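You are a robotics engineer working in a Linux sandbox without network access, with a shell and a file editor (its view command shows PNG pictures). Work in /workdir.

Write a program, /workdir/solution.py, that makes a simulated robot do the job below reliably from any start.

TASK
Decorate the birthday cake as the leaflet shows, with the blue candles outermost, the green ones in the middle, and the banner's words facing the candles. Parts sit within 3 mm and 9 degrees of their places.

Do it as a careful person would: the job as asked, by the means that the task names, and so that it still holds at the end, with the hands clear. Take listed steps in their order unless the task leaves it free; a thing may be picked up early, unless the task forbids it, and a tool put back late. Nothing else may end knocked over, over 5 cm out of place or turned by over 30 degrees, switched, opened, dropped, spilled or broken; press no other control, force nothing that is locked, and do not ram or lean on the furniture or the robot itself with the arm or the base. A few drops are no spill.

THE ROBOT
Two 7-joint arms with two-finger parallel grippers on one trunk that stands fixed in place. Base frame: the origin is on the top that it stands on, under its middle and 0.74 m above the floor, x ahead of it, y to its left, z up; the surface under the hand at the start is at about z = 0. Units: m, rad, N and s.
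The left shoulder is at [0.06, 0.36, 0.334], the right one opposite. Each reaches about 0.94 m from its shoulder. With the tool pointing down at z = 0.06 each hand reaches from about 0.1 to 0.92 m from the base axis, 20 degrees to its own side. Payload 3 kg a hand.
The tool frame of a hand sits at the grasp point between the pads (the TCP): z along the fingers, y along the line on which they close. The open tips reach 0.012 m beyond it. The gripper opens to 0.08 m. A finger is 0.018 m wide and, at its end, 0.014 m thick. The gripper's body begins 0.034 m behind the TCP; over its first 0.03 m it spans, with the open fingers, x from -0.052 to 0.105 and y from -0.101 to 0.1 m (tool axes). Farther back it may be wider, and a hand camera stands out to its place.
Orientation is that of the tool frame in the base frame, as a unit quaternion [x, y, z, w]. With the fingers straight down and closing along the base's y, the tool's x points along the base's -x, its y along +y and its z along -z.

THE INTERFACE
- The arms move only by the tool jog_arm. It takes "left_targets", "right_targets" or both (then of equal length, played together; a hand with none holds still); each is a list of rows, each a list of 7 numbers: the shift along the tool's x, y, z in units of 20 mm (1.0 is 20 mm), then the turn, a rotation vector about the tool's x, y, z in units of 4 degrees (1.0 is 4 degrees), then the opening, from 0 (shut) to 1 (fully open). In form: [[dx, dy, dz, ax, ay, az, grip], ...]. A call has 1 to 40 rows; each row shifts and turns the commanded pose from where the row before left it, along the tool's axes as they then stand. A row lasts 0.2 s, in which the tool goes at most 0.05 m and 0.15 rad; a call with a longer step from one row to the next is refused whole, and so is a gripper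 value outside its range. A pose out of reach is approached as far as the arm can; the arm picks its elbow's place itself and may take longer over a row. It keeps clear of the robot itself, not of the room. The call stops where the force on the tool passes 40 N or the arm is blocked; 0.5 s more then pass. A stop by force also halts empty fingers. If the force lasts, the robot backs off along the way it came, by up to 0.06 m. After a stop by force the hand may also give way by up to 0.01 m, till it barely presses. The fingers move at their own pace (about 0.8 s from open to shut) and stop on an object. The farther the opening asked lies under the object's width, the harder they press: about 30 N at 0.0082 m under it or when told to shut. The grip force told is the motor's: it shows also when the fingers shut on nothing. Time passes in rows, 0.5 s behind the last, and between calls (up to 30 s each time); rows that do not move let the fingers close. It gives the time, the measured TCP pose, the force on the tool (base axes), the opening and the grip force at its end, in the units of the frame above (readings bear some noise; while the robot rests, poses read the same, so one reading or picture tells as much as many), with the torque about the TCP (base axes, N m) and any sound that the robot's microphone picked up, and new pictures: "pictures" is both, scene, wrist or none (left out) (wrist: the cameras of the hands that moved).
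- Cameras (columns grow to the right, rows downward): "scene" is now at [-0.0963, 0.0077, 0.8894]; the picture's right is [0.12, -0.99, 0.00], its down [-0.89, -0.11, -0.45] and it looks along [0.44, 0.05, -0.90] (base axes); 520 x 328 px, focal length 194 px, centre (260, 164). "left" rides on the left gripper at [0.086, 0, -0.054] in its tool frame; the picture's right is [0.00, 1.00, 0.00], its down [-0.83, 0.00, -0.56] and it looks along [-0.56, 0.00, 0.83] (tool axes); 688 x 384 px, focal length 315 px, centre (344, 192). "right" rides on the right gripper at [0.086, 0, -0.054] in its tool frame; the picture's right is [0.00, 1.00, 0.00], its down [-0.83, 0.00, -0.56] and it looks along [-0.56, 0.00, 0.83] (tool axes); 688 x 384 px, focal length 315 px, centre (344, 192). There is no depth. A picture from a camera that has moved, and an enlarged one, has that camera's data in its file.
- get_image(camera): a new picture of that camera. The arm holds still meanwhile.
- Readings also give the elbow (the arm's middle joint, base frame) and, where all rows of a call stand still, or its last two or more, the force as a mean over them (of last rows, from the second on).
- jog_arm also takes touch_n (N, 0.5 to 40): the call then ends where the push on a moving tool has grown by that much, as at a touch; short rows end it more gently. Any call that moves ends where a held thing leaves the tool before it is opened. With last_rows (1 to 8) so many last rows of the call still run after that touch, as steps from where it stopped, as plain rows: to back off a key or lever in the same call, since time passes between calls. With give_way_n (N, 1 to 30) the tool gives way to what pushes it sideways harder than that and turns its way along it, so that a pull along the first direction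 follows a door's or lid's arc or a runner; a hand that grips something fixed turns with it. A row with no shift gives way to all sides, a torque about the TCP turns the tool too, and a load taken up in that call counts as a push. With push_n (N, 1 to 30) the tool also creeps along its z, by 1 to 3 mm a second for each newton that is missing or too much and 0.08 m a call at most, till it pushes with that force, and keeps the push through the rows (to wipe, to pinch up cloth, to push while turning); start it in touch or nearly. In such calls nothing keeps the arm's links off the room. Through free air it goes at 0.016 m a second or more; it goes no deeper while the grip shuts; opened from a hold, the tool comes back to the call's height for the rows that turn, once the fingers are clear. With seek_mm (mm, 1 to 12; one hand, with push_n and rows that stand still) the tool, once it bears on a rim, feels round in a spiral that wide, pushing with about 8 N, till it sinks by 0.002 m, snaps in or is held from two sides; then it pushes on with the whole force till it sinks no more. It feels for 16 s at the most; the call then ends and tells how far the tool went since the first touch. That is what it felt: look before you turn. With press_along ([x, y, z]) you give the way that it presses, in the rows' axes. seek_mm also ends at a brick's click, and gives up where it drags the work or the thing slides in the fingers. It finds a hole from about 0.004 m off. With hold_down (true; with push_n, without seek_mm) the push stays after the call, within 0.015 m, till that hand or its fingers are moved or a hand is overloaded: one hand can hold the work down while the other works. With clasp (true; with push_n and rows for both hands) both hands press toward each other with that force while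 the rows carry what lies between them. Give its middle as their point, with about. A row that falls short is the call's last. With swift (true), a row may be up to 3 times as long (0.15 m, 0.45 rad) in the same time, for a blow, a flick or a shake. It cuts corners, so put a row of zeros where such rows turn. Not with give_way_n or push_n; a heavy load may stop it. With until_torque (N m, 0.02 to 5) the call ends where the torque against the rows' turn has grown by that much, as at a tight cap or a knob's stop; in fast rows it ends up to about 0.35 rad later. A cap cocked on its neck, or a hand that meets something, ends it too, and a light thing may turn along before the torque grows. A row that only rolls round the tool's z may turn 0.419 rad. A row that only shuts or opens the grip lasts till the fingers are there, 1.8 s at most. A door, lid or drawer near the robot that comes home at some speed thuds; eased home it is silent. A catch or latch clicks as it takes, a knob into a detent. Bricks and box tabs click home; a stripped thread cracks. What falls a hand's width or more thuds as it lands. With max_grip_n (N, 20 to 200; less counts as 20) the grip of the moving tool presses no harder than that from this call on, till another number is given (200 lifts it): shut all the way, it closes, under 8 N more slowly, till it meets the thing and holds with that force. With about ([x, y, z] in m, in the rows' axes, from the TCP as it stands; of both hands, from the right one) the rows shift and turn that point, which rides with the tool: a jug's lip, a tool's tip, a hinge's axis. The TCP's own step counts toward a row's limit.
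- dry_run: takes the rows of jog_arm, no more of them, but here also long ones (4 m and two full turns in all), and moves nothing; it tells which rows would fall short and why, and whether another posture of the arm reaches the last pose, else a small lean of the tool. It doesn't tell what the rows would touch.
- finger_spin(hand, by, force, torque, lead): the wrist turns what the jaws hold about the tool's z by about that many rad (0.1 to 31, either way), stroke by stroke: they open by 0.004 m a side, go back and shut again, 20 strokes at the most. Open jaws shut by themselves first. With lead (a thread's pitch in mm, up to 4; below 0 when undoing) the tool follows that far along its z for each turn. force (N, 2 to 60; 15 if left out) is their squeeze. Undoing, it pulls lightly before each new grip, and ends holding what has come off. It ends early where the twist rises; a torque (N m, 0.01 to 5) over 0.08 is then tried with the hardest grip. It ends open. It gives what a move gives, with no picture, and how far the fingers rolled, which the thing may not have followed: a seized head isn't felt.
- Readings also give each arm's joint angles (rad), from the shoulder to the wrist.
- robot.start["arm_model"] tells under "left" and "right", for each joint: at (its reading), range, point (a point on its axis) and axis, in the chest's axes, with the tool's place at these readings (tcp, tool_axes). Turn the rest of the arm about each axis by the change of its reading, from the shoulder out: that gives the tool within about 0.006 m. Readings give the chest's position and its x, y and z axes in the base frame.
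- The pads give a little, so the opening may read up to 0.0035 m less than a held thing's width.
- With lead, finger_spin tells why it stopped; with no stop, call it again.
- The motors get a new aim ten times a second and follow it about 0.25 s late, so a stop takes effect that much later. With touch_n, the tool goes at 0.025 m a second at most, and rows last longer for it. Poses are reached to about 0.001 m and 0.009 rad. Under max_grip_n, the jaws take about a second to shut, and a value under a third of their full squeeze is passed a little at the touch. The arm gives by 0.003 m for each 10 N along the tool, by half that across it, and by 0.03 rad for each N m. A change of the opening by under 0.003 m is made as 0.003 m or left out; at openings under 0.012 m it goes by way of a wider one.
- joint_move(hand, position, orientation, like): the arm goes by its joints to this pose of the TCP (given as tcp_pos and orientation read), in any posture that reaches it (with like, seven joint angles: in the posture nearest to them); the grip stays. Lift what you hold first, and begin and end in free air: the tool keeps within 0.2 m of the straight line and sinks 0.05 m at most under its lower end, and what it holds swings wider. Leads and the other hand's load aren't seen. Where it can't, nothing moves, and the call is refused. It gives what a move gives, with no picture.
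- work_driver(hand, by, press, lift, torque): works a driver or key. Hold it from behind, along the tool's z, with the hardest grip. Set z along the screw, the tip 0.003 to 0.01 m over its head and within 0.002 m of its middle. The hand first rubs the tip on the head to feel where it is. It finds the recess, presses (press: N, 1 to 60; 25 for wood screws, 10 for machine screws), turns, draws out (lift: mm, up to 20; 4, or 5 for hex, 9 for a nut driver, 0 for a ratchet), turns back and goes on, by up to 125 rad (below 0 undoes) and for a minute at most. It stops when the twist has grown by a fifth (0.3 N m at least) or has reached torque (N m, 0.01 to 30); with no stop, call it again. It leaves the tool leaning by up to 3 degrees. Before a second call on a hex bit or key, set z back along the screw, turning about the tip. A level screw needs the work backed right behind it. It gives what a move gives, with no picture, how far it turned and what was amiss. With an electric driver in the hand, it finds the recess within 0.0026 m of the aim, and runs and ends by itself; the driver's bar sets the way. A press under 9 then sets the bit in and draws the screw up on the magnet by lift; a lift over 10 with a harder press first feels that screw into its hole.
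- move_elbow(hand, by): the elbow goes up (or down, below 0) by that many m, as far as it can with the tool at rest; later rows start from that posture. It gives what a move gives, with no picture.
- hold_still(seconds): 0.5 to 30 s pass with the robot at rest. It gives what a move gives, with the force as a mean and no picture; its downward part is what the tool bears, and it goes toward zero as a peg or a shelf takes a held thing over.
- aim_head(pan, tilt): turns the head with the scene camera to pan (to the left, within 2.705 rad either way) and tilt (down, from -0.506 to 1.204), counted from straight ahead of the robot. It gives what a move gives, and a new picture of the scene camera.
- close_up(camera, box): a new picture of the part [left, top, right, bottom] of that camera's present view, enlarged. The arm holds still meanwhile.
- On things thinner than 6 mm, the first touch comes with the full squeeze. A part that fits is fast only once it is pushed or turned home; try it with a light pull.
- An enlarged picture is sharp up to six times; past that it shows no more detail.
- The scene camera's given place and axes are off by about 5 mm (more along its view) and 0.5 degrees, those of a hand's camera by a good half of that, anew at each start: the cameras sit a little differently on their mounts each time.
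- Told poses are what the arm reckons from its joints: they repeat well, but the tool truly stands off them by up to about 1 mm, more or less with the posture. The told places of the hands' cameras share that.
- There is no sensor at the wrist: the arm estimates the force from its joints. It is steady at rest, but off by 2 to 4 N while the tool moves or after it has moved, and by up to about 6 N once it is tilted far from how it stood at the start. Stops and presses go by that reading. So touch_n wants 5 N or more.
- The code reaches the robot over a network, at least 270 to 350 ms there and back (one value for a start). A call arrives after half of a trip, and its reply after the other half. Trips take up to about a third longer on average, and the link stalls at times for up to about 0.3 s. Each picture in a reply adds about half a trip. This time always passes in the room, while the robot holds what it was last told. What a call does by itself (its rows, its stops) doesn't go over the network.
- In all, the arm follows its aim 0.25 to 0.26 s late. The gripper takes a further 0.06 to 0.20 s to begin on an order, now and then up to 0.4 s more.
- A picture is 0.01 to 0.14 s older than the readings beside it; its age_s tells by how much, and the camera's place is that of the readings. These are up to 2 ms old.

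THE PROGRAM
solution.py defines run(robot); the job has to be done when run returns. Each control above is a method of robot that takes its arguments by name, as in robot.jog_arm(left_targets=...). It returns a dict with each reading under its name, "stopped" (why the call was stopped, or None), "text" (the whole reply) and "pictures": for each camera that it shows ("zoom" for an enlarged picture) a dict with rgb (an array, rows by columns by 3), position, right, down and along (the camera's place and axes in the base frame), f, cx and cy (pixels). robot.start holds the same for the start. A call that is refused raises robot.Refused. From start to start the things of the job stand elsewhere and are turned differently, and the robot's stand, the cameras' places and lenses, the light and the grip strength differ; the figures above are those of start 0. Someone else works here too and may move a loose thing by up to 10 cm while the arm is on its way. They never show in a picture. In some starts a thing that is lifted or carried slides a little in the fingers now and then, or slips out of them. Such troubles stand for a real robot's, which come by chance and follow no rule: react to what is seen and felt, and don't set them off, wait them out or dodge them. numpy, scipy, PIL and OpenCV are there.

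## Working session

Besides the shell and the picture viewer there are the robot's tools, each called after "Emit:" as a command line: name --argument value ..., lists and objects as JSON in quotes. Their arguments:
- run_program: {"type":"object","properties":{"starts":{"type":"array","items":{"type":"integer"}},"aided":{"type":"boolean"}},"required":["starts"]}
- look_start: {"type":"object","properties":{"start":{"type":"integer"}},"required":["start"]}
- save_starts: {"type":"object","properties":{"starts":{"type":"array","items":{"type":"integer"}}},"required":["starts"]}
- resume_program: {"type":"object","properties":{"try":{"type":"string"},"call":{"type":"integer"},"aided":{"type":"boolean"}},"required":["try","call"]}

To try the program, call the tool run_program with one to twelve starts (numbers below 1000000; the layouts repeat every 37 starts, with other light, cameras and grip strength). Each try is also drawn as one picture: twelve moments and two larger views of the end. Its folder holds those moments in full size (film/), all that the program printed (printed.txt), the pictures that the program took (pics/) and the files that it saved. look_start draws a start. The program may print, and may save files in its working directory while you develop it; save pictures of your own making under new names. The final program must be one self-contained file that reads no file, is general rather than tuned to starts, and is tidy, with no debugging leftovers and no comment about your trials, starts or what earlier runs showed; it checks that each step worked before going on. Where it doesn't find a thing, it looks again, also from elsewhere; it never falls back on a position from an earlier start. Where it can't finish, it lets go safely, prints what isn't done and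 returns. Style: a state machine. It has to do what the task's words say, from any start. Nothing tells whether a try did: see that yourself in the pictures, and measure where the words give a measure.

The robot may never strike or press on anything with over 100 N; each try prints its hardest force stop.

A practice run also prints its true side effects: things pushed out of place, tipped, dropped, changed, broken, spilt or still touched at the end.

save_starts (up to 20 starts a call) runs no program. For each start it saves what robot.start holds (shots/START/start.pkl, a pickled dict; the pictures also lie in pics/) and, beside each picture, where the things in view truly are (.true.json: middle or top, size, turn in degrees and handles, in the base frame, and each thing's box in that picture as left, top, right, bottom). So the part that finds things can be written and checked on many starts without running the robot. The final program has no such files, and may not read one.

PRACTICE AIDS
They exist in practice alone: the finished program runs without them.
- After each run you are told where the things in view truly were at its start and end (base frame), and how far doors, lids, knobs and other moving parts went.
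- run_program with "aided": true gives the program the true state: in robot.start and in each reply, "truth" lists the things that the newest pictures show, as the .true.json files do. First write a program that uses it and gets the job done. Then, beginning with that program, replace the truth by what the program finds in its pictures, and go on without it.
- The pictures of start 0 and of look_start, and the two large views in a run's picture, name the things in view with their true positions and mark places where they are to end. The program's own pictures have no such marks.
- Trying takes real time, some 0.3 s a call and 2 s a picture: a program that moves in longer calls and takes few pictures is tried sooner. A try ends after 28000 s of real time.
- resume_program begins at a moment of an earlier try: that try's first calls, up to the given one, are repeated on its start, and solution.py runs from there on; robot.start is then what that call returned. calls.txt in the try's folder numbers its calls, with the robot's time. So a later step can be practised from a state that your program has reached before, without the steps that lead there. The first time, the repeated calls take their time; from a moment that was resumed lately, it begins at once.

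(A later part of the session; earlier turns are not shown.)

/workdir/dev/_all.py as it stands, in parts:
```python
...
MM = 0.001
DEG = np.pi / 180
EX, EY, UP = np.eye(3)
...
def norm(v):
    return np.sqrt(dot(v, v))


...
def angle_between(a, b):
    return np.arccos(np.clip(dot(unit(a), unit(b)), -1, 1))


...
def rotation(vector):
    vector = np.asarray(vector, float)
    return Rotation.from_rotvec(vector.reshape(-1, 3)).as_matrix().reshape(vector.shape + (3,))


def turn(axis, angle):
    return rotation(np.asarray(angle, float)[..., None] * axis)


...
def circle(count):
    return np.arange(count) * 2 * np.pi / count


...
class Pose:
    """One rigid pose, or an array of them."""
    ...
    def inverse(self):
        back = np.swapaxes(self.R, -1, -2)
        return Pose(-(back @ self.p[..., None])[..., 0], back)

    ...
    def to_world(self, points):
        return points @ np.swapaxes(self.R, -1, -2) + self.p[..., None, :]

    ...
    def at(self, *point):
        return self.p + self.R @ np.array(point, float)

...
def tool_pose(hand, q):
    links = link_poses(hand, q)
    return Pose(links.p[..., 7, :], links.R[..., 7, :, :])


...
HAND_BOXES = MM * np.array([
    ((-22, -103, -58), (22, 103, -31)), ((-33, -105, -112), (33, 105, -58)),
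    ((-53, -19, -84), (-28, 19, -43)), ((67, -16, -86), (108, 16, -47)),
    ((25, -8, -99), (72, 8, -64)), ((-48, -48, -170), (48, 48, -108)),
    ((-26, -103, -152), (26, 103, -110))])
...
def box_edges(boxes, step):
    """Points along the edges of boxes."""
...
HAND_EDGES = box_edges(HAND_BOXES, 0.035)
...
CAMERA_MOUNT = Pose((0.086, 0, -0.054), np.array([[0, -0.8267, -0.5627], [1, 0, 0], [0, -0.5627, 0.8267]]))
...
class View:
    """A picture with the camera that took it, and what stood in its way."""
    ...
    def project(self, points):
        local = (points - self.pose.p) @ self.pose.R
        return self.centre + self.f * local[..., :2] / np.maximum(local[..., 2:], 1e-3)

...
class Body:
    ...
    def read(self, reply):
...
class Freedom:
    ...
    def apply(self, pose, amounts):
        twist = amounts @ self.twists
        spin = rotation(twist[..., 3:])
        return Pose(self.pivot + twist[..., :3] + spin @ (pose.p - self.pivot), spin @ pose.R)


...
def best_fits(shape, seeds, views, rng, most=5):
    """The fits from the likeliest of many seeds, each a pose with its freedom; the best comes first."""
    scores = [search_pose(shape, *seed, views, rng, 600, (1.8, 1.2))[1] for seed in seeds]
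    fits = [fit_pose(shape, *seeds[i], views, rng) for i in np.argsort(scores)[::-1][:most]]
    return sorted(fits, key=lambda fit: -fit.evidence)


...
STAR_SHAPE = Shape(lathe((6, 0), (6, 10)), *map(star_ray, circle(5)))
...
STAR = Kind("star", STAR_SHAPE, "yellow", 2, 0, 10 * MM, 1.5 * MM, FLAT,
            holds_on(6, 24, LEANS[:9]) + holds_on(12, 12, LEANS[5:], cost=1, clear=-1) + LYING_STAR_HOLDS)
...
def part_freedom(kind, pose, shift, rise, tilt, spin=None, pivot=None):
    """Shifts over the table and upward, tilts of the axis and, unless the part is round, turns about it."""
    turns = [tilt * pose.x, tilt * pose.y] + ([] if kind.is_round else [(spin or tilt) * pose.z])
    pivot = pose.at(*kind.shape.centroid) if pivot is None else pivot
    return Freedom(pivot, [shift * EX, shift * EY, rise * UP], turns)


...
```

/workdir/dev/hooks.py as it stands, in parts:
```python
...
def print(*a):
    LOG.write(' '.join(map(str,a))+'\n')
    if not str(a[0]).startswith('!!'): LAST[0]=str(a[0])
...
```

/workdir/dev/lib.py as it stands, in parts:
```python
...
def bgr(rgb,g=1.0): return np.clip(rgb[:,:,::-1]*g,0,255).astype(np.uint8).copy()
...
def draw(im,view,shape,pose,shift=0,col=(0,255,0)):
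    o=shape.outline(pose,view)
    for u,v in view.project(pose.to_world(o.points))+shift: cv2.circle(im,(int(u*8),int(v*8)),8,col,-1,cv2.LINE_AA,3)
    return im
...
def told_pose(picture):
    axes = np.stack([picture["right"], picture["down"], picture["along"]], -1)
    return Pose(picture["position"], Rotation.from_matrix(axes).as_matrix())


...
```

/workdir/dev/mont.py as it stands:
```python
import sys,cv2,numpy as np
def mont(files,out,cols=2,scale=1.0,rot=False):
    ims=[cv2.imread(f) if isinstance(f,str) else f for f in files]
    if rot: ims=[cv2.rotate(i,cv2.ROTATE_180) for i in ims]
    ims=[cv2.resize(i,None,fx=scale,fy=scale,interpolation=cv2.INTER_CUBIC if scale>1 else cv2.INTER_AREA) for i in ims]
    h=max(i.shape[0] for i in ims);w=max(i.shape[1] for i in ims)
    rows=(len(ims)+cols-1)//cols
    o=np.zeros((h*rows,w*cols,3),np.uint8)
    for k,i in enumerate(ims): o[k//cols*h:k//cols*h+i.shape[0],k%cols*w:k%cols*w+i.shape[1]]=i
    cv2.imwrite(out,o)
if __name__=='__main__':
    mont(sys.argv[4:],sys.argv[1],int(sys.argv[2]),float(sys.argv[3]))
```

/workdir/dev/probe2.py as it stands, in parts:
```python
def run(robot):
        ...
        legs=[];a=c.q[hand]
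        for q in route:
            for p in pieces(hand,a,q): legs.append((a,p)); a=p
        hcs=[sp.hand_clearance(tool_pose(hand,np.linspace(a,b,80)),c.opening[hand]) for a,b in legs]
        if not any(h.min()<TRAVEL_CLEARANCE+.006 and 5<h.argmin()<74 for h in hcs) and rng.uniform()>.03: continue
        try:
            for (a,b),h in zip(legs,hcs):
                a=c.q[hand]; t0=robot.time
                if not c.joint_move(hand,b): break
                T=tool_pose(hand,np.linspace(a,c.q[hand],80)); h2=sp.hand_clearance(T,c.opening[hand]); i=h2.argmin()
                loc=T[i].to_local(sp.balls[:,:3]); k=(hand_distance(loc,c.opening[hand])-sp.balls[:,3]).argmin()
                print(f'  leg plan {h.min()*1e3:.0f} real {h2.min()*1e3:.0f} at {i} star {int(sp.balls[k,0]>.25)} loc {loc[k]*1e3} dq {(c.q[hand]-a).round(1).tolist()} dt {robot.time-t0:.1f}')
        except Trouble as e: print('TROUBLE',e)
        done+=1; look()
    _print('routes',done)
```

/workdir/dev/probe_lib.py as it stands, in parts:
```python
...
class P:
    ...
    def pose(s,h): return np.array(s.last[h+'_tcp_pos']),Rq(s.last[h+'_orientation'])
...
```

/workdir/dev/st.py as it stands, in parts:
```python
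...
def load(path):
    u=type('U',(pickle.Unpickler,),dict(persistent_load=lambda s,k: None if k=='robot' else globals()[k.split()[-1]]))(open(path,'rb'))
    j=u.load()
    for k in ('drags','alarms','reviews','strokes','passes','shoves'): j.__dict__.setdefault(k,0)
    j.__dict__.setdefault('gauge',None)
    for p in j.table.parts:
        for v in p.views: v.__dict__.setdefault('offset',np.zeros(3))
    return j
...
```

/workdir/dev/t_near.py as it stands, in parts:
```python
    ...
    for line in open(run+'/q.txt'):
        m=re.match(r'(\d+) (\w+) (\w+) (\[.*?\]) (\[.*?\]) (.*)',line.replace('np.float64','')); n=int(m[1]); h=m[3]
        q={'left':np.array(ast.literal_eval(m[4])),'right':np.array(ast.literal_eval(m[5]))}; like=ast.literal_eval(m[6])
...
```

```bash
cd /workdir; grep -c leg runs/030_start160/log.txt; grep leg runs/030_start160/log.txt | awk '$5<16' | sort -k5 -n | head -40; grep saw runs/030_start160/log.txt | sort | uniq -c; tail -5 runs/030_start160/log.txt; grep -i "refus\|trouble\|sound" runs/030_start160/log.txt | head
```

```text
162
  leg plan 7 real 7 at 23 star 1 loc [ 29.8  89.9 -28.1] dq [0.7, 0.2, 0.2, 0.0, -0.6, -0.6, -1.1] dt 3.2
  leg plan 8 real 8 at 22 star 1 loc [14.  29.3 16.3] dq [0.5, 0.1, 0.3, 0.0, 0.0, -0.6, 1.8] dt 3.5
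  leg plan 8 real 8 at 26 star 1 loc [-38.  111.6 -55.1] dq [-0.1, 0.1, 0.3, -0.2, -0.3, 0.0, 0.4] dt 1.6
  leg plan 10 real 9 at 52 star 1 loc [ 28.3 105.7 -24.1] dq [-1.1, -0.3, 0.2, 0.2, 0.9, 0.7, 1.7] dt 5.7
  leg plan 9 real 9 at 38 star 1 loc [ 33.3 115.3 -57.8] dq [0.2, 0.6, 0.2, -0.4, -0.5, -0.3, 0.8] dt 2.3
  leg plan 9 real 9 at 40 star 1 loc [  13.4 -104.8  -20.9] dq [1.1, 0.8, -0.3, -0.4, -0.5, -0.2, -1.4] dt 4.9
  leg plan 9 real 9 at 41 star 1 loc [-25.8 107.1 -23. ] dq [0.4, 0.2, -0.2, -0.1, -0.4, 0.2, -1.3] dt 2.8
  leg plan 10 real 10 at 17 star 1 loc [-25.9 109.3 -23.3] dq [0.3, -0.5, -0.8, 0.4, 1.2, -0.5, -1.7] dt 4.5
  leg plan 11 real 10 at 72 star 1 loc [ 6.7 25.7 23. ] dq [-0.6, -0.3, 0.0, 0.2, 0.3, 0.1, -2.4] dt 5.7
  leg plan 11 real 11 at 31 star 1 loc [117.6  19.  -40.2] dq [-0.7, -0.8, 0.0, 0.6, 1.2, 0.3, 1.2] dt 4.1
  leg plan 11 real 11 at 33 star 1 loc [-31.3 111.2 -36.3] dq [0.0, -0.5, -0.5, 0.5, 0.4, 0.5, 0.5] dt 2.7
  leg plan 8 real 11 at 26 star 1 loc [ 41.9 -73.3 -50.3] dq [-0.3, -0.7, -0.2, 0.2, 1.0, 0.3, 0.8] dt 2.4
  leg plan 10 real 12 at 56 star 1 loc [ 86.2 -23.8 -36.7] dq [-0.0, 0.7, 0.6, -0.2, -0.4, -0.1, -0.0] dt 2.3
  leg plan 13 real 12 at 51 star 1 loc [-22.7 111.5 -20.6] dq [-0.2, -0.6, -0.3, 0.3, 0.2, 0.3, -0.2] dt 3.0
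  leg plan 13 real 12 at 58 star 1 loc [-23.7 103.7 -17.7] dq [0.8, 0.5, -0.1, -0.5, -1.5, -0.2, 1.4] dt 4.2
  leg plan 12 real 13 at 52 star 1 loc [117.1 -17.1 -36.3] dq [0.0, 0.1, 0.3, 0.2, -0.4, -0.5, 0.2] dt 1.7
  leg plan 13 real 13 at 29 star 1 loc [ 30.2  -7.7 -18.9] dq [-0.1, -0.3, -0.7, 0.3, 0.3, -0.1, 1.4] dt 3.0
  leg plan 13 real 13 at 35 star 1 loc [ 36.6 -70.1 -36.9] dq [-0.5, -0.7, -0.5, 0.5, 0.7, 0.1, 0.4] dt 3.7
  leg plan 13 real 13 at 50 star 1 loc [ 38.2 117.9 -95.8] dq [0.2, -0.3, -0.6, -0.0, -0.1, 0.1, -0.6] dt 2.1
  leg plan 12 real 14 at 54 star 1 loc [-26.9 117.  -38.3] dq [-0.2, 0.3, 0.4, -0.3, -0.4, 0.3, 1.0] dt 2.3
  leg plan 13 real 14 at 24 star 1 loc [-31.9  60.5 -20. ] dq [0.6, 0.9, -0.1, -1.1, -0.4, 0.6, 0.4] dt 3.5
  leg plan 13 real 14 at 62 star 1 loc [-47.5 106.8 -54.5] dq [0.6, 0.9, 0.4, -0.7, -2.4, 0.5, 1.2] dt 8.0
  leg plan 14 real 14 at 11 star 1 loc [ 25.8 104.4 -16.1] dq [1.3, -0.4, -1.4, 0.3, 0.8, -0.7, 0.3] dt 3.9
  leg plan 14 real 14 at 18 star 1 loc [  27.6 -104.4  -17.4] dq [-0.5, 0.1, 0.2, -0.0, 1.1, -0.3, 1.1] dt 4.2
  leg plan 14 real 14 at 54 star 1 loc [ 29.4 -89.2 -17.5] dq [-0.1, -0.2, 0.1, 0.2, -0.4, 0.1, -1.1] dt 2.5
  leg plan 14 real 14 at 60 star 1 loc [ 28.4 -93.2 -17.6] dq [0.3, -0.4, -0.4, 0.4, -0.6, 0.2, -0.8] dt 2.1
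  leg plan 15 real 15 at 14 star 1 loc [-17.7 105.6 -15.1] dq [0.4, 0.2, 0.2, -0.3, 0.1, -0.1, 0.2] dt 2.7
  leg plan 15 real 15 at 27 star 1 loc [ -1.  116.2 -21.3] dq [0.5, 0.6, -0.1, -0.3, -0.8, -0.3, 1.3] dt 2.8
  leg plan 15 real 15 at 43 star 1 loc [ 93.   29.2 -38. ] dq [0.4, 0.9, 0.4, -0.6, -0.4, -0.4, -3.1] dt 6.1
  leg plan 15 real 15 at 52 star 1 loc [ 37.5 120.3 -55.8] dq [-0.2, 0.2, 0.6, 0.1, -0.4, -0.2, 1.2] dt 2.6
  leg plan 15 real 15 at 58 star 1 loc [ -0.1 118.9 -26.3] dq [-0.4, -0.5, -0.1, 0.3, 0.9, 0.2, -1.2] dt 3.9
  leg plan 16 real 15 at 47 star 1 loc [ 25.2  89.8 -14.6] dq [-0.3, 0.3, -0.4, -0.3, -0.6, 0.6, -1.4] dt 3.0
  leg plan 16 real 15 at 62 star 1 loc [ 23.1 119.5 -39. ] dq [-0.3, -0.5, -0.3, 0.3, 0.1, 0.1, 0.9] dt 4.6
     95   saw [0, 1]
    [256] move right [362.9 -10.1 150.3] dq=0.04 open=24.6 
  leg plan 40 real 40 at 0 star 0 loc [235.8 -82.4 -80.6] dq [-0.0, -0.3, -0.4, -0.1, 0.4, 0.1, 0.3] dt 3.3
    [257] move right [ 392.  -274.7  190.2] dq=0.01 open=24.6 
  leg plan 8 real 11 at 26 star 1 loc [ 41.9 -73.3 -50.3] dq [-0.3, -0.7, -0.2, 0.2, 1.0, 0.3, 0.8] dt 2.4
  saw [0, 1]
```

```bash
cd /workdir; python - <<'E'
exec(open('/workdir/dev/lib.py').read())
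from PIL import Image
run='runs/028_start160'
def V(n):
    f=glob.glob(f'{run}/pics/{n}_*.png')[0]; p=json.load(open(f[:-4]+'.json'))
    return View(told_pose(p),p['f'],np.array([p['cx'],p['cy']])-.5,np.array(Image.open(f).convert('RGB')))
ims=[]
v=V(541); im=cv2.resize(bgr(v.rgb,1.2),None,fx=2,fy=2,interpolation=cv2.INTER_CUBIC)
tool=V(542).pose@CAMERA_MOUNT.inverse()
for u,w in v.project(tool.to_world(box_edges(HAND_BOXES,.006))): cv2.circle(im,(int(2*u),int(2*w)),1,(0,255,0),-1)
ims.append(im)
ims.append(np.hstack([bgr(V(575).rgb,1.2),bgr(V(576).rgb,1.2)]))
cv2.imwrite('v/a.png',np.vstack(ims))
E
```

```text
(no output)
```

View /workdir/v/a.png

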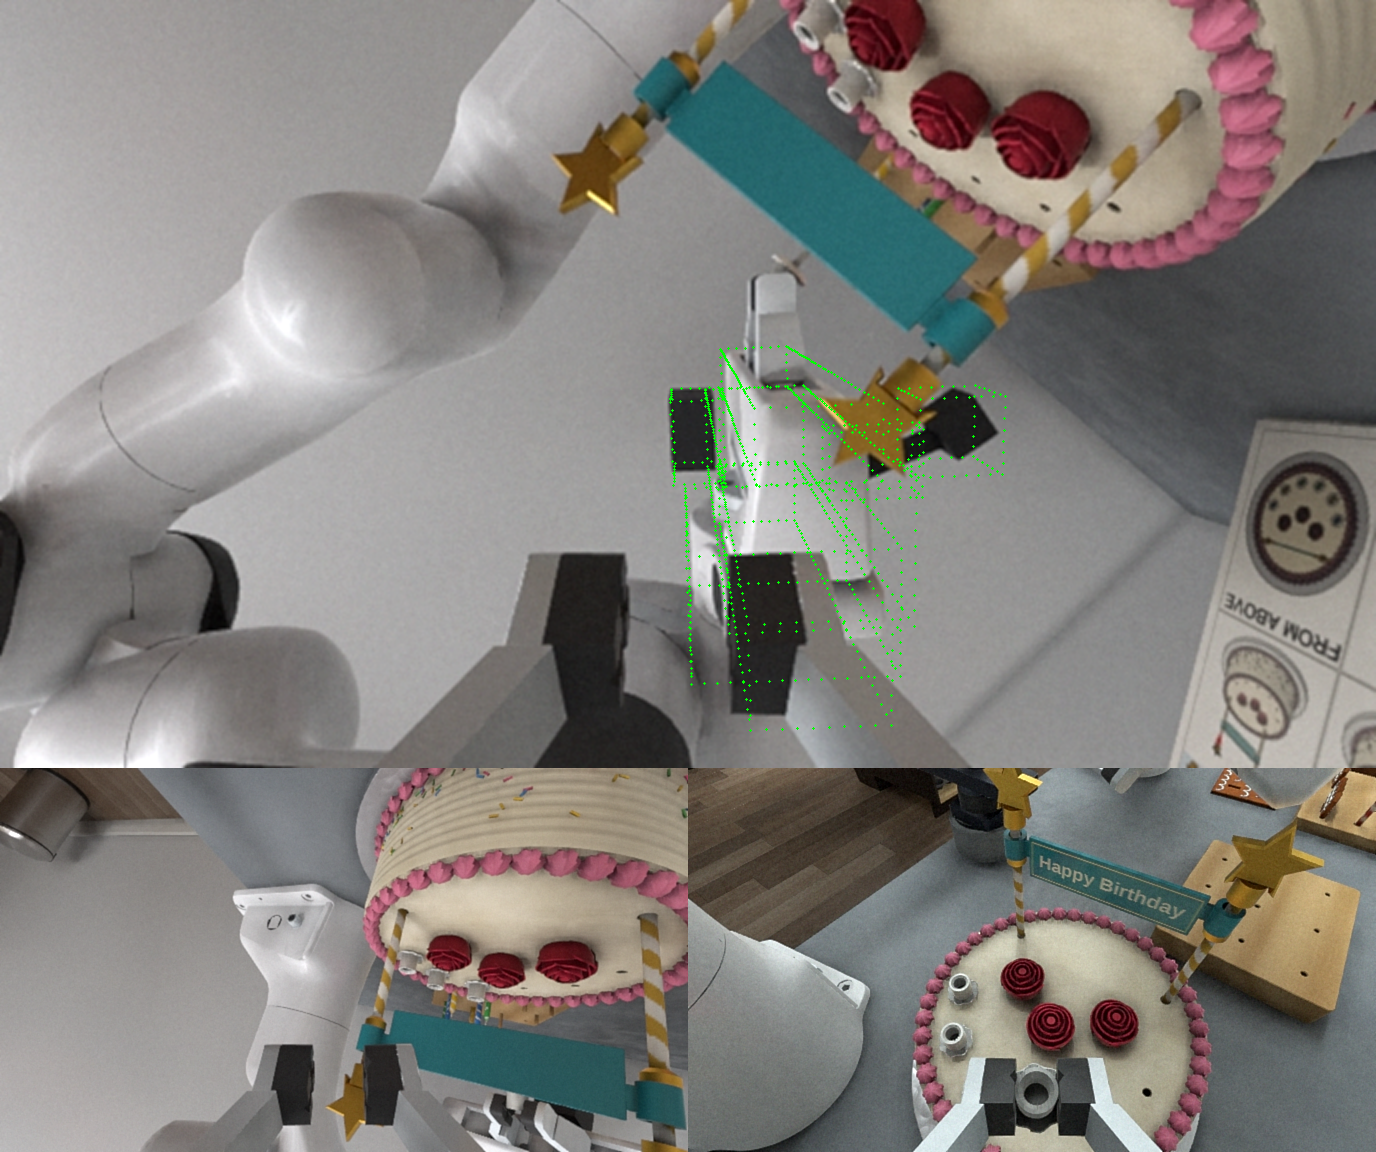

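```bash
cd /workdir; cat > dev/t_dev.py <<'E'
exec(open('/workdir/dev/lib.py').read())
import re,ast
rows=[]
for f in glob.glob('runs/0[12]*/q.txt'):
    prev=None; likes={}
    for line in open(f):
        m=re.match(r'(\d+) (\w+) (\w+) (\[.*?\]) (\[.*?\]) (.*)',line.replace('np.float64','')); n=int(m[1]); h=m[3]
        q={'left':np.array(ast.literal_eval(m[4])),'right':np.array(ast.literal_eval(m[5]))}; like=ast.literal_eval(m[6])
        if m[2]=='joint_move' and prev is not None:
            like=np.array(like)
            if max(np.abs(q[h]-like).max(),np.abs(prev[h]-likes.get(h,prev[h])).max())>.08:
                A=tool_pose(h,np.linspace(prev[h],q[h],20)); B=tool_pose(h,np.linspace(likes.get(h,prev[h]),like,20)); C=tool_pose(h,np.linspace(prev[h],like,20))
                P=HAND_EDGES[::6]
                rows.append((norm(A.to_world(P)-B.to_world(P)).max(),norm(A.to_world(P)-C.to_world(P)).max(),f[5:-6],n,h,like.round(2).tolist(),(q[h]-like).round(2).tolist(),(like-prev[h]).round(1).tolist()))
            else: rows.append((0,0))
            likes[h]=like
        else: likes.pop(h,None)
        prev=q
print(len(rows),[(t,sum(r[0]>t for r in rows),sum(r[1]>t for r in rows)) for t in (.01,.015,.02,.03,.04)])
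for r in sorted(rows,key=lambda r:-r[0])[:22]: print('%.0f %.0f'%(r[0]*1e3,r[1]*1e3),*r[2:])
E
timeout 300 python dev/t_dev.py; cat src/e_fit.py | sed -n 1,400p | grep -n "def \|class " 
```

```text
7518 [(0.01, np.int64(33), np.int64(21)), (0.015, np.int64(14), np.int64(8)), (0.02, np.int64(4), np.int64(3)), (0.03, np.int64(3), np.int64(2)), (0.04, np.int64(3), np.int64(2))]
223 1 023_start82 615 left [0.27, 0.31, 0.32, 1.97, 0.45, 1.13, -1.65] [0.0, 0.0, 0.0, -0.0, -0.0, 0.0, 0.0] [0.2, -0.0, -0.1, 0.2, 0.2, -0.2, -0.5]
223 223 023_start82 612 left [0.4, 0.55, 0.45, 1.74, 0.22, 1.13, -0.91] [-0.3, -0.22, -0.03, 0.07, -0.02, 0.19, -0.19] [0.6, 0.4, -0.0, -0.1, 0.0, -0.4, 0.4]
45 47 027_start112 89 left [-0.64, 0.74, 0.49, 2.11, 1.16, 1.96, -0.71] [0.81, -0.03, -0.84, -0.03, 0.28, 0.45, -0.12] [0.1, 1.0, 0.2, -0.1, 0.6, 0.5, 1.2]
28 28 027_start120 219 right [-0.0, -1.45, 0.39, 2.9, -0.64, 1.15, -0.93] [0.26, 0.09, -0.13, -0.03, -0.2, 0.18, 0.17] [0.1, -1.5, -0.8, 0.2, 0.3, -0.1, -1.1]
19 2 026_start21 90 right [0.14, 1.38, 1.21, 1.15, -0.7, 2.32, 1.71] [0.01, -0.01, -0.02, -0.0, 0.02, -0.0, -0.01] [0.3, 1.4, 0.5, -0.7, -0.9, 1.2, 2.2]
19 1 027_start124 256 left [0.66, 0.96, 0.69, 1.45, -0.68, 0.6, 0.02] [-0.0, -0.0, 0.0, 0.0, 0.0, 0.0, 0.0] [1.0, 0.4, -0.8, -1.2, 1.6, -0.2, 2.7]
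18 18 026_start28 104 right [0.48, -0.03, 0.01, 2.47, -0.0, 1.2, -3.15] [-0.37, -0.0, 0.37, -0.0, 0.0, 0.0, -0.0] [0.9, -0.5, -1.2, 0.2, -1.6, 0.8, -3.4]
18 5 027_start58 464 right [-0.9, 0.21, 1.52, 2.19, 0.07, 1.73, -3.05] [-0.01, 0.05, 0.02, 0.0, -0.03, -0.0, 0.04] [-0.5, 0.2, 0.6, 0.1, -0.0, -0.1, -0.8]
17 18 027_start119 339 right [-1.32, -0.7, 1.38, 2.76, 1.01, 0.85, -2.27] [0.03, 0.08, -0.03, 0.01, -0.07, -0.07, 0.04] [-0.9, -1.0, 1.0, 0.7, 0.1, -0.8, 0.3]
17 3 026_start22 429 left [0.56, -0.26, -0.72, 1.89, -0.53, 1.79, -1.03] [-0.04, 0.01, 0.03, -0.0, 0.01, -0.0, -0.0] [-1.3, -0.2, 0.9, -0.8, 0.4, 1.0, 1.9]
17 17 026_start30 294 left [-1.07, -0.14, 1.54, 2.25, 0.98, 1.27, -2.78] [0.04, 0.11, -0.01, 0.01, -0.08, -0.07, 0.05] [-1.3, 0.0, 1.4, -0.4, 1.8, -0.3, -1.1]
17 1 023_start78 747 left [0.11, -0.4, -0.0, 2.03, 0.06, 2.06, 0.16] [-0.0, -0.0, -0.0, -0.0, 0.0, -0.0, 0.0] [-0.4, -0.4, -0.1, 0.2, -0.3, 0.3, -0.5]
16 16 023_start85 301 left [2.0, 0.0, -1.24, 2.15, -0.04, 1.03, -0.78] [-0.14, -0.0, 0.14, 0.0, -0.0, -0.0, 0.01] [1.0, -1.0, -1.3, 1.1, 0.0, -0.1, -0.3]
15 1 026_start30 316 left [-1.14, -0.31, 0.52, 1.92, 0.11, 1.81, -2.18] [-0.01, -0.0, 0.01, 0.0, 0.01, -0.0, 0.0] [-0.1, -0.3, -1.0, -0.3, -0.8, 0.6, 0.6]
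15 1 027_start120 551 right [0.3, 0.42, 0.85, 2.23, 0.14, 1.23, 1.42] [-0.0, -0.0, -0.0, 0.0, 0.0, -0.0, -0.0] [-0.2, 0.4, 0.5, 0.0, -0.6, -0.5, 0.1]
14 14 023_start75 328 left [1.13, -0.02, 0.01, 2.19, -0.0, 0.99, -0.39] [-0.2, 0.0, 0.19, -0.0, -0.0, 0.0, -0.0] [0.5, -0.9, -0.6, 0.8, 0.5, -0.0, 2.9]
12 12 027_start58 706 left [2.06, -0.47, -1.04, 2.72, -0.88, 0.7, 1.27] [-0.08, 0.05, 0.08, 0.01, 0.06, -0.05, -0.05] [2.0, -0.9, -1.6, 0.6, -2.0, -0.3, 1.0]
12 1 027_start120 220 right [0.01, -1.27, 0.06, 2.58, -0.18, 1.47, -1.09] [0.0, 0.0, 0.0, -0.0, -0.0, 0.0, 0.0] [-0.2, 0.1, -0.2, -0.3, 0.7, 0.1, -0.3]
12 1 027_start57 133 right [0.38, 0.87, 0.93, 1.67, -0.22, 1.29, -3.42] [0.01, -0.01, -0.01, -0.0, 0.01, 0.0, -0.01] [0.3, 0.8, 0.6, -0.6, -0.1, -0.2, -1.8]
12 11 026_start25 441 right [2.58, -0.44, -1.32, 2.38, -1.38, 0.83, 1.13] [-0.06, 0.08, 0.04, 0.0, 0.06, -0.07, -0.02] [1.1, -0.9, -0.3, 0.5, -0.6, -0.1, 1.6]
11 11 026_start26 842 left [2.37, -0.11, -1.19, 2.43, -0.7, 0.71, 1.65] [-0.1, 0.02, 0.1, 0.0, 0.03, -0.02, -0.02] [1.1, -0.6, -0.9, 0.9, 0.2, -0.0, 1.3]
11 11 027_start60 335 right [-1.54, -0.51, 1.22, 2.82, 0.81, 0.69, -2.68] [0.06, 0.07, -0.08, 0.01, -0.1, -0.04, 0.06] [-1.8, -0.0, 1.3, 0.3, 0.8, -0.8, 0.3]
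3:class Solid:
6:    def __init__(self, corners, slack=0.0):
13:    def edge_samples(self, step):
25:    def depths(self, points):
28:    def hides(self, points, eye, margin):
38:def lathe(*profile, at=(0, 0), slack=0.0, sides=24):
44:def block(low, high, slack=0.0):
49:class Outline:
57:class Shape:
58:    def __init__(self, *solids, step=MM):
65:    def edges(self):
75:    def centroid(self):
79:    def balls(self):
85:    def hides(self, points, eye, margin):
91:    def outline(self, pose, view):
104:class Thing:
109:    def middle(self):
113:    def corners(self):
116:    def hides(self, points, eye, margin):
121:class Balls:
125:    def hides(self, points, eye, margin):
132:def hand_shape(opening, boxes=None):
136:class Freedom:
139:    def __init__(self, pivot, shifts=(), turns=()):
143:    def apply(self, pose, amounts):
156:class Fit:
164:    def quality(self):
167:    def borne_out(self, length=LEAST_OUTLINE):
172:    def evidence(self):
177:def search_pose(shape, pose, freedom, views, rng, count, blurs=(1.8, 1.3, 0.9, 0.6, 0.45)):
205:def edge_offsets(view, pixels, normals, width):
221:def fit_pose(shape, pose, freedom, views, rng, count=1200):
253:def best_fits(shape, seeds, views, rng, most=5):
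261:class Pattern:
267:    def scores(self, poses, views):
278:    def matches(self, views, places, rng, most=1, spread=(0.008, 0.008, 0.08), apart=0.15):
294:def border_pattern(colour, points, inward, widths):
300:def polygon_border(corners, count):
309:def pad_quarter(side, across, along):
319:def calibrate_camera(body, hand, rng):
```

```bash
cd /workdir; sed -n '/^class Freedom/,/^class Pattern/p' src/e_fit.py; sed -n '/def loose_freedom/,$p' src/g_table.py
```

```text
class Freedom:
    """The ways in which a pose may be off: shifts, and turns about a pivot, each of its usual size."""

    def __init__(self, pivot, shifts=(), turns=()):
        self.pivot = pivot
        self.twists = np.array([[*v, 0, 0, 0] for v in shifts] + [[0, 0, 0, *v] for v in turns])

    def apply(self, pose, amounts):
        twist = amounts @ self.twists
        spin = rotation(twist[..., 3:])
        return Pose(self.pivot + twist[..., :3] + spin @ (pose.p - self.pivot), spin @ pose.R)


CHANCE_SUPPORT = 0.4
GOOD_FIT = 0.5
SURE_FIT = 0.62
LEAST_OUTLINE = 40  # millimetres of a part's outline that a view has to show for a measurement


@dataclass
class Fit:
    pose: Pose
    support: np.ndarray  # for each view, the share of the outline that lies on edges
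    seen: np.ndarray  # for each view, the visible outline's length in millimetres
    shifts: np.ndarray  # for each view, how far the shape lay off in the picture, in pixels
    strain: float  # the distance from the expected pose, in units of the freedom

    @property
    def quality(self):
        return np.dot(self.support, self.seen) / max(sum(self.seen), 1e-6)

    def borne_out(self, length=LEAST_OUTLINE):
        """Which of the views bear the fit out, along at least so many millimetres."""
        return (self.support > GOOD_FIT) & (self.seen > length)

    @property
    def evidence(self):
        """Grows with the length of outline that is borne out, and shrinks with what is not."""
        return (self.quality - CHANCE_SUPPORT) * sum(self.seen) - 0.3 * self.strain ** 2


def search_pose(shape, pose, freedom, views, rng, count, blurs=(1.8, 1.3, 0.9, 0.6, 0.45)):
    """The amounts of the freedom, and the shifts of the views, that lay the outline closest to edges."""
    ways = len(freedom.twists)
    middle = pose.at(*shape.middle)
    best = np.zeros((1, ways + 2 * len(views)))
    spread = np.eye(best.shape[1])
    for blur in MM * np.array(blurs):
        trials = best[rng.integers(len(best), size=count)] + rng.normal(size=(count, len(spread))) @ spread
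        trials[:len(best)] = best
        poses = freedom.apply(pose, trials[:, :ways])
        score = -0.8 * dot(trials, trials)
        for i, view in enumerate(views):
            outline, scale = shape.outline(poses[0], view), view.scale_at(middle)
            every = slice(None, None, len(outline.points) // 110 + 1)
            shifts = trials[:, None, ways + 2 * i:ways + 2 * i + 2] * view.doubt * scale
            pixels = np.rint(view.project(poses.to_world(outline.points[every])) + shifts).astype(int)
            u, v = np.moveaxis(np.clip(pixels, 0, view.size - 1), -1, 0)
            bins = np.rint(np.arctan2(*outline.normals[every].T[::-1]) / np.pi * EDGE_BINS).astype(int) % EDGE_BINS
            width = np.maximum(np.hypot(blur, outline.slack[every]) * scale, 1.5)
            near = 1 / (1 + (view.edge_distance[bins, v, u] / width) ** 2)
            score += (near - CHANCE_SUPPORT) @ outline.lengths[every] * every.step
        best = trials[np.argsort(-score)[:count // 40]]
        spread = 0.5 * (best - best.mean(0)) / np.sqrt(len(best))
        spread = np.linalg.cholesky(spread.T @ spread + 0.03 ** 2 * np.eye(best.shape[1])).T
        count = max(count // 2, 600)
    return best[0], score.max()


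def edge_offsets(view, pixels, normals, width):
    """How far along its normal each outline point lies from the likeliest edge; NaN without one."""
    steps = np.arange(-np.ceil(3 * width.max()) - 1, np.ceil(3 * width.max()) + 2)
    tensor = view.sample(view.tensor, pixels[:, None] + steps[:, None] * normals[:, None])
    nx, ny = normals.T[..., None]
    across = np.maximum(tensor[..., 0] * nx * nx + 2 * tensor[..., 1] * nx * ny + tensor[..., 2] * ny * ny, 1e-6)
    strength = np.sqrt(across)
    before, here, after = strength[:, :-2], strength[:, 1:-1], strength[:, 2:]
    is_edge = (here > before) & (here >= after) & (here > 3.8)
    is_edge &= (across > 0.7 * (tensor[..., 0] + tensor[..., 2]))[:, 1:-1]
    offsets = steps[1:-1] + 0.5 * (before - after) / np.minimum(before - 2 * here + after, -1e-6)
    merit = np.where(is_edge, np.log(np.minimum(here, 40)) - 0.5 * (offsets / width[:, None]) ** 2, -np.inf)
    choice = np.arange(len(pixels)), merit.argmax(1)
    return np.where(is_edge[choice], offsets[choice], np.nan)


def fit_pose(shape, pose, freedom, views, rng, count=1200):
    """The pose, within the freedom, at which the shape's outline follows the edges in the views."""
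    ways = len(freedom.twists)
    middle = pose.at(*shape.middle)
    scales = np.array([view.scale_at(middle) for view in views])
    steps = scales * [view.doubt for view in views]
    amounts, _ = search_pose(shape, pose, freedom, views, rng, count)
    for blur in MM * np.array([0.8, 0.6, 0.4, 0.3, 0.2, 0.2]):
        poses = freedom.apply(pose, amounts[:ways] + 1e-3 * np.eye(ways + 1, ways, -1))
        shifts = amounts[ways:].reshape(-1, 2) * steps[:, None]
        normal, pull = np.eye(len(amounts)), -amounts
        support, seen = np.zeros((2, len(views)))
        for i, view in enumerate(views):
            outline = shape.outline(poses[0], view)
            if not len(outline.points):
                continue
            pixels = view.project(poses.to_world(outline.points))
            width = np.maximum(np.hypot(blur, outline.slack) * scales[i], 1.0)
            offsets = edge_offsets(view, pixels[0] + shifts[i], outline.normals, width)
            trust = np.nan_to_num(np.maximum(1 - (offsets / (3 * width)) ** 2, 0) ** 2)
            slopes = np.zeros((len(offsets), len(amounts)))
            slopes[:, :ways] = dot(pixels[1:] - pixels[0], outline.normals).T / 1e-3
            slopes[:, ways + 2 * i:ways + 2 * i + 2] = outline.normals * steps[i]
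            weighted = slopes.T * trust * outline.lengths / ((2 + 12 * outline.slack / MM) * width ** 2)
            normal, pull = normal + weighted @ slopes, pull + weighted @ np.nan_to_num(offsets)
            seen[i] = outline.lengths.sum()
            support[i] = trust @ outline.lengths / seen[i]
        amounts = amounts + np.linalg.solve(normal, pull)
    shifts = amounts[ways:].reshape(-1, 2) * steps[:, None]
    return Fit(freedom.apply(pose, amounts[:ways]), support, seen, shifts, norm(amounts))


def best_fits(shape, seeds, views, rng, most=5):
    """The fits from the likeliest of many seeds, each a pose with its freedom; the best comes first."""
    scores = [search_pose(shape, *seed, views, rng, 600, (1.8, 1.2))[1] for seed in seeds]
    fits = [fit_pose(shape, *seeds[i], views, rng) for i in np.argsort(scores)[::-1][:most]]
    return sorted(fits, key=lambda fit: -fit.evidence)


@dataclass
class Pattern:
    def loose_freedom(self, kind, pose, shift, tilt):
        """A part next to an edge may lean on it, and so lie higher."""
        is_by_edge = len(self.levels_round(pose.at(*kind.shape.centroid))) > 1
        return part_freedom(kind, pose, shift, 5 * MM if is_by_edge else 0.6 * MM, tilt)

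    def fit_loose(self, kind, spot, views, rivals=()):
        """The likeliest fit out of all ways in which a part can lie at a spot that the first view showed."""
        levels, fits = self.levels_round(spot), list(rivals)
        for level, tilt in zip(*grid(levels if len(views) > 1 else self.ground(spot[None]), list(kind.rests))):
            if tilt == HANGING:
                if level == levels[0] < CAKE_TOP:
                    continue
                level -= kind.sink
            rest, seeds = turn(EX, tilt * DEG), []
            height = level - ((kind.shape.corners - kind.shape.centroid) @ rest.T)[:, 2].min()
            centre = views[0].on_level(views[0].project(spot), height)
            for axes in turn(UP, circle(4 + int(14 * abs(np.sin(tilt * DEG))))) @ rest:
                pose = Pose(centre - axes @ kind.shape.centroid, axes)
                seeds.append((pose, self.loose_freedom(kind, pose, 0.15 * kind.shape.radius, 7 * DEG)))
            fits += best_fits(kind.shape, seeds, views, self.rng, 2)
        return max(fits, key=lambda fit: fit.evidence - kind.oddness(fit.pose))


class Search:
    """The places on the table that no picture has shown yet, when parts are thought to lie round a middle."""

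    def __init__(self, table, middle):
        self.middle, self.looks = middle * (1, 1, 0), 0
        spots = places((0.04, table.back_wall), (table.right_wall, 0.85), 0.015) + 0.008 * UP
        spots[:, 2] += table.ground(spots)
        self.spots = spots[table.space(table.parts).distance(spots) > 0.004]

    def note(self, view):
        self.spots = self.spots[~view.shows(self.spots, 0.003)]

    def next_points(self):
        """Takes out the likeliest patch of places; None when no likely ones are left."""
        weights = np.exp(-(norm(self.spots - self.middle) / 0.25) ** 2)
        if weights.sum() < 1:
            return None
        near = norm(self.spots[:, None] - self.spots) < 0.07
        patch = near[np.argmax(near @ weights)]
        points, self.spots = self.spots[patch], self.spots[~patch]
        self.looks += 1
        return points[::len(points) // 10 + 1]
```

```bash
cd /workdir; cat > dev/t_askew.py <<'E'
exec(open('/workdir/dev/lib.py').read())
from PIL import Image
run='runs/028_start160'
def V(n):
    f=glob.glob(f'{run}/pics/{n}_*.png')[0]; p=json.load(open(f[:-4]+'.json'))
    v=View(told_pose(p),p['f'],np.array([p['cx'],p['cy']])-.5,np.array(Image.open(f).convert('RGB'))); v.doubt=1.5*MM; return v
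views=[V(n) for n in (917,919,921,923,927,929)]
pose=Pose(np.array([.312,-.153,.186]),turn(UP,7*DEG))
for seed in range(5):
    rng=np.random.default_rng(seed); t0=time.time()
    mouth=pose.at(0,0,.01)
    wide=part_freedom(STAR,pose,2*MM,4*MM,12*DEG,40*DEG,mouth)
    starts=wide.apply(pose,rng.normal(size=(40,6))*np.arange(40).clip(0,1)[:,None])
    seeds=[(starts[i],part_freedom(STAR,starts[i],1.5*MM,2*MM,6*DEG,15*DEG)) for i in range(40)]
    fits=best_fits(STAR_SHAPE,seeds,views,rng,4); f=fits[0]
    print(seed,[round(x.quality,2) for x in fits],f.support.round(2),(f.pose.p-pose.p)*1e3,angle_between(f.pose.z,UP)/DEG,np.arctan2(*f.pose.x[[1,0]])/DEG,time.time()-t0)
ims=[draw(bgr(v.rgb),v,STAR_SHAPE,f.pose,s) for v,s in zip(views,f.shifts)]
cv2.imwrite('v/a.png',cv2.resize(np.vstack([np.hstack(ims[i:i+2]) for i in (0,2,4)]),None,fx=.75,fy=.75))
E
python dev/t_askew.py
```

```text
0 [np.float64(0.23), np.float64(0.2), np.float64(0.2), np.float64(0.2)] [0.36 0.24 0.28 0.06 0.31 0.16] [  0.1562  -0.9859 -10.5048] 3.1557077196412457 74.40062677211971 4.723050117492676
1 [np.float64(0.23), np.float64(0.2), np.float64(0.2), np.float64(0.18)] [0.45 0.22 0.15 0.24 0.21 0.15] [ -2.4681   0.111  -12.8484] 7.43370508637516 -27.41820993839359 4.751809120178223
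2 [np.float64(0.41), np.float64(0.25), np.float64(0.23), np.float64(0.21)] [0.56 0.59 0.18 0.19 0.46 0.44] [-2.1139  0.8391  7.9121] 30.280517461105305 -30.61516935275587 4.848144769668579
3 [np.float64(0.32), np.float64(0.23), np.float64(0.21), np.float64(0.18)] [0.42 0.6  0.15 0.06 0.34 0.31] [-0.7069 -0.5874  9.0804] 31.324054026136288 -22.422811368311383 5.023751735687256
4 [np.float64(0.23), np.float64(0.2), np.float64(0.2), np.float64(0.19)] [0.37 0.23 0.16 0.24 0.15 0.26] [-1.5449  3.6944 -1.9442] 4.5844415821206015 -51.22441506608252 5.202318429946899
```

View /workdir/v/a.png

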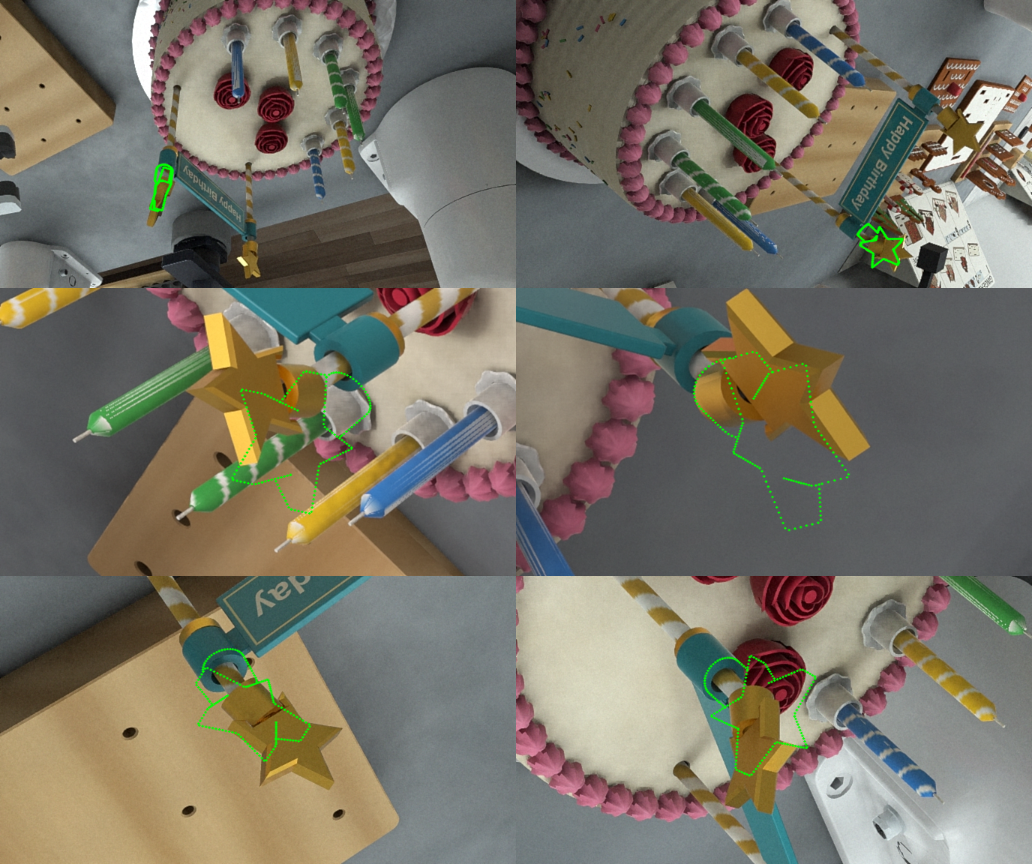

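```bash
cd /workdir; cat > dev/t_askew.py <<'E'
exec(open('/workdir/dev/lib.py').read())
from PIL import Image
run='runs/028_start160'
def V(n):
    f=glob.glob(f'{run}/pics/{n}_*.png')[0]; p=json.load(open(f[:-4]+'.json'))
    v=View(told_pose(p),p['f'],np.array([p['cx'],p['cy']])-.5,np.array(Image.open(f).convert('RGB'))); v.doubt=1.5*MM; return v
views=[V(n) for n in (917,919,921,923,927,929)]
home=Pose(np.array([.312,-.153,.186]),turn(UP,7*DEG))
def fit_askew(kind,home,views,rng,count=150):
    depth=kind.mouth+kind.sink
    axes=rotation(rng.normal(size=(count,3))*DEG*(18,18,0))@turn(UP,rng.uniform(-np.pi,np.pi,count))@home.R
    poses=Pose(home.at(0,0,depth),axes)@Pose(-rng.uniform(kind.mouth,depth,(count,1))*UP)
    seeds=[poses[i] for i in range(count)]
    for _ in range(2):
        fits=best_fits(kind.shape,[(p,part_freedom(kind,p,1.5*MM,2*MM,7*DEG,15*DEG)) for p in seeds],views,rng)
        seeds=[f.pose for f in fits]*4
    return fits
for seed in range(6):
    rng=np.random.default_rng(seed); t0=time.time()
    fits=fit_askew(STAR,home,views[-4:],rng); f=fits[0]
    print(seed,np.array([x.quality for x in fits]).round(2),f.support.round(2),(f.pose.p-home.p)*1e3,angle_between(f.pose.z,UP)/DEG,np.arctan2(*f.pose.x[[1,0]])/DEG,time.time()-t0)
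ims=[draw(bgr(v.rgb),v,STAR_SHAPE,f.pose,s) for v,s in zip(views[-4:],f.shifts)]
cv2.imwrite('v/a.png',cv2.resize(np.vstack([np.hstack(ims[i:i+2]) for i in (0,2)]),None,fx=.75,fy=.75))
E
python dev/t_askew.py
```

```text
0 [0.55 0.53 0.5  0.46 0.46] [0.55 0.58 0.44 0.63] [-4.534   2.5451  4.85  ] 31.244427017646736 -25.78154973553476 9.960006952285767
1 [0.27 0.26 0.25 0.21 0.2 ] [0.15 0.09 0.49 0.34] [-0.8466  0.8334  8.9857] 30.048603472552113 -36.04264719393107 11.714756488800049
2 [0.53 0.53 0.51 0.45 0.43] [0.52 0.57 0.44 0.62] [-4.3313  2.649   4.5695] 31.139961303401368 154.0130349551243 10.565251111984253
3 [0.53 0.53 0.48 0.47 0.26] [0.57 0.58 0.33 0.66] [-5.2493  2.0137  5.3329] 31.307053637650597 154.33602549770512 10.497226476669312
4 [0.53 0.52 0.49 0.42 0.2 ] [0.57 0.58 0.33 0.66] [-5.1885  1.736   5.5131] 31.355783743466425 -25.66053230634748 12.226855039596558
5 [0.5  0.5  0.48 0.45 0.45] [0.52 0.53 0.51 0.43] [-3.7715  3.5476  4.7303] 30.671700186817453 147.95939237784094 12.280640363693237
```

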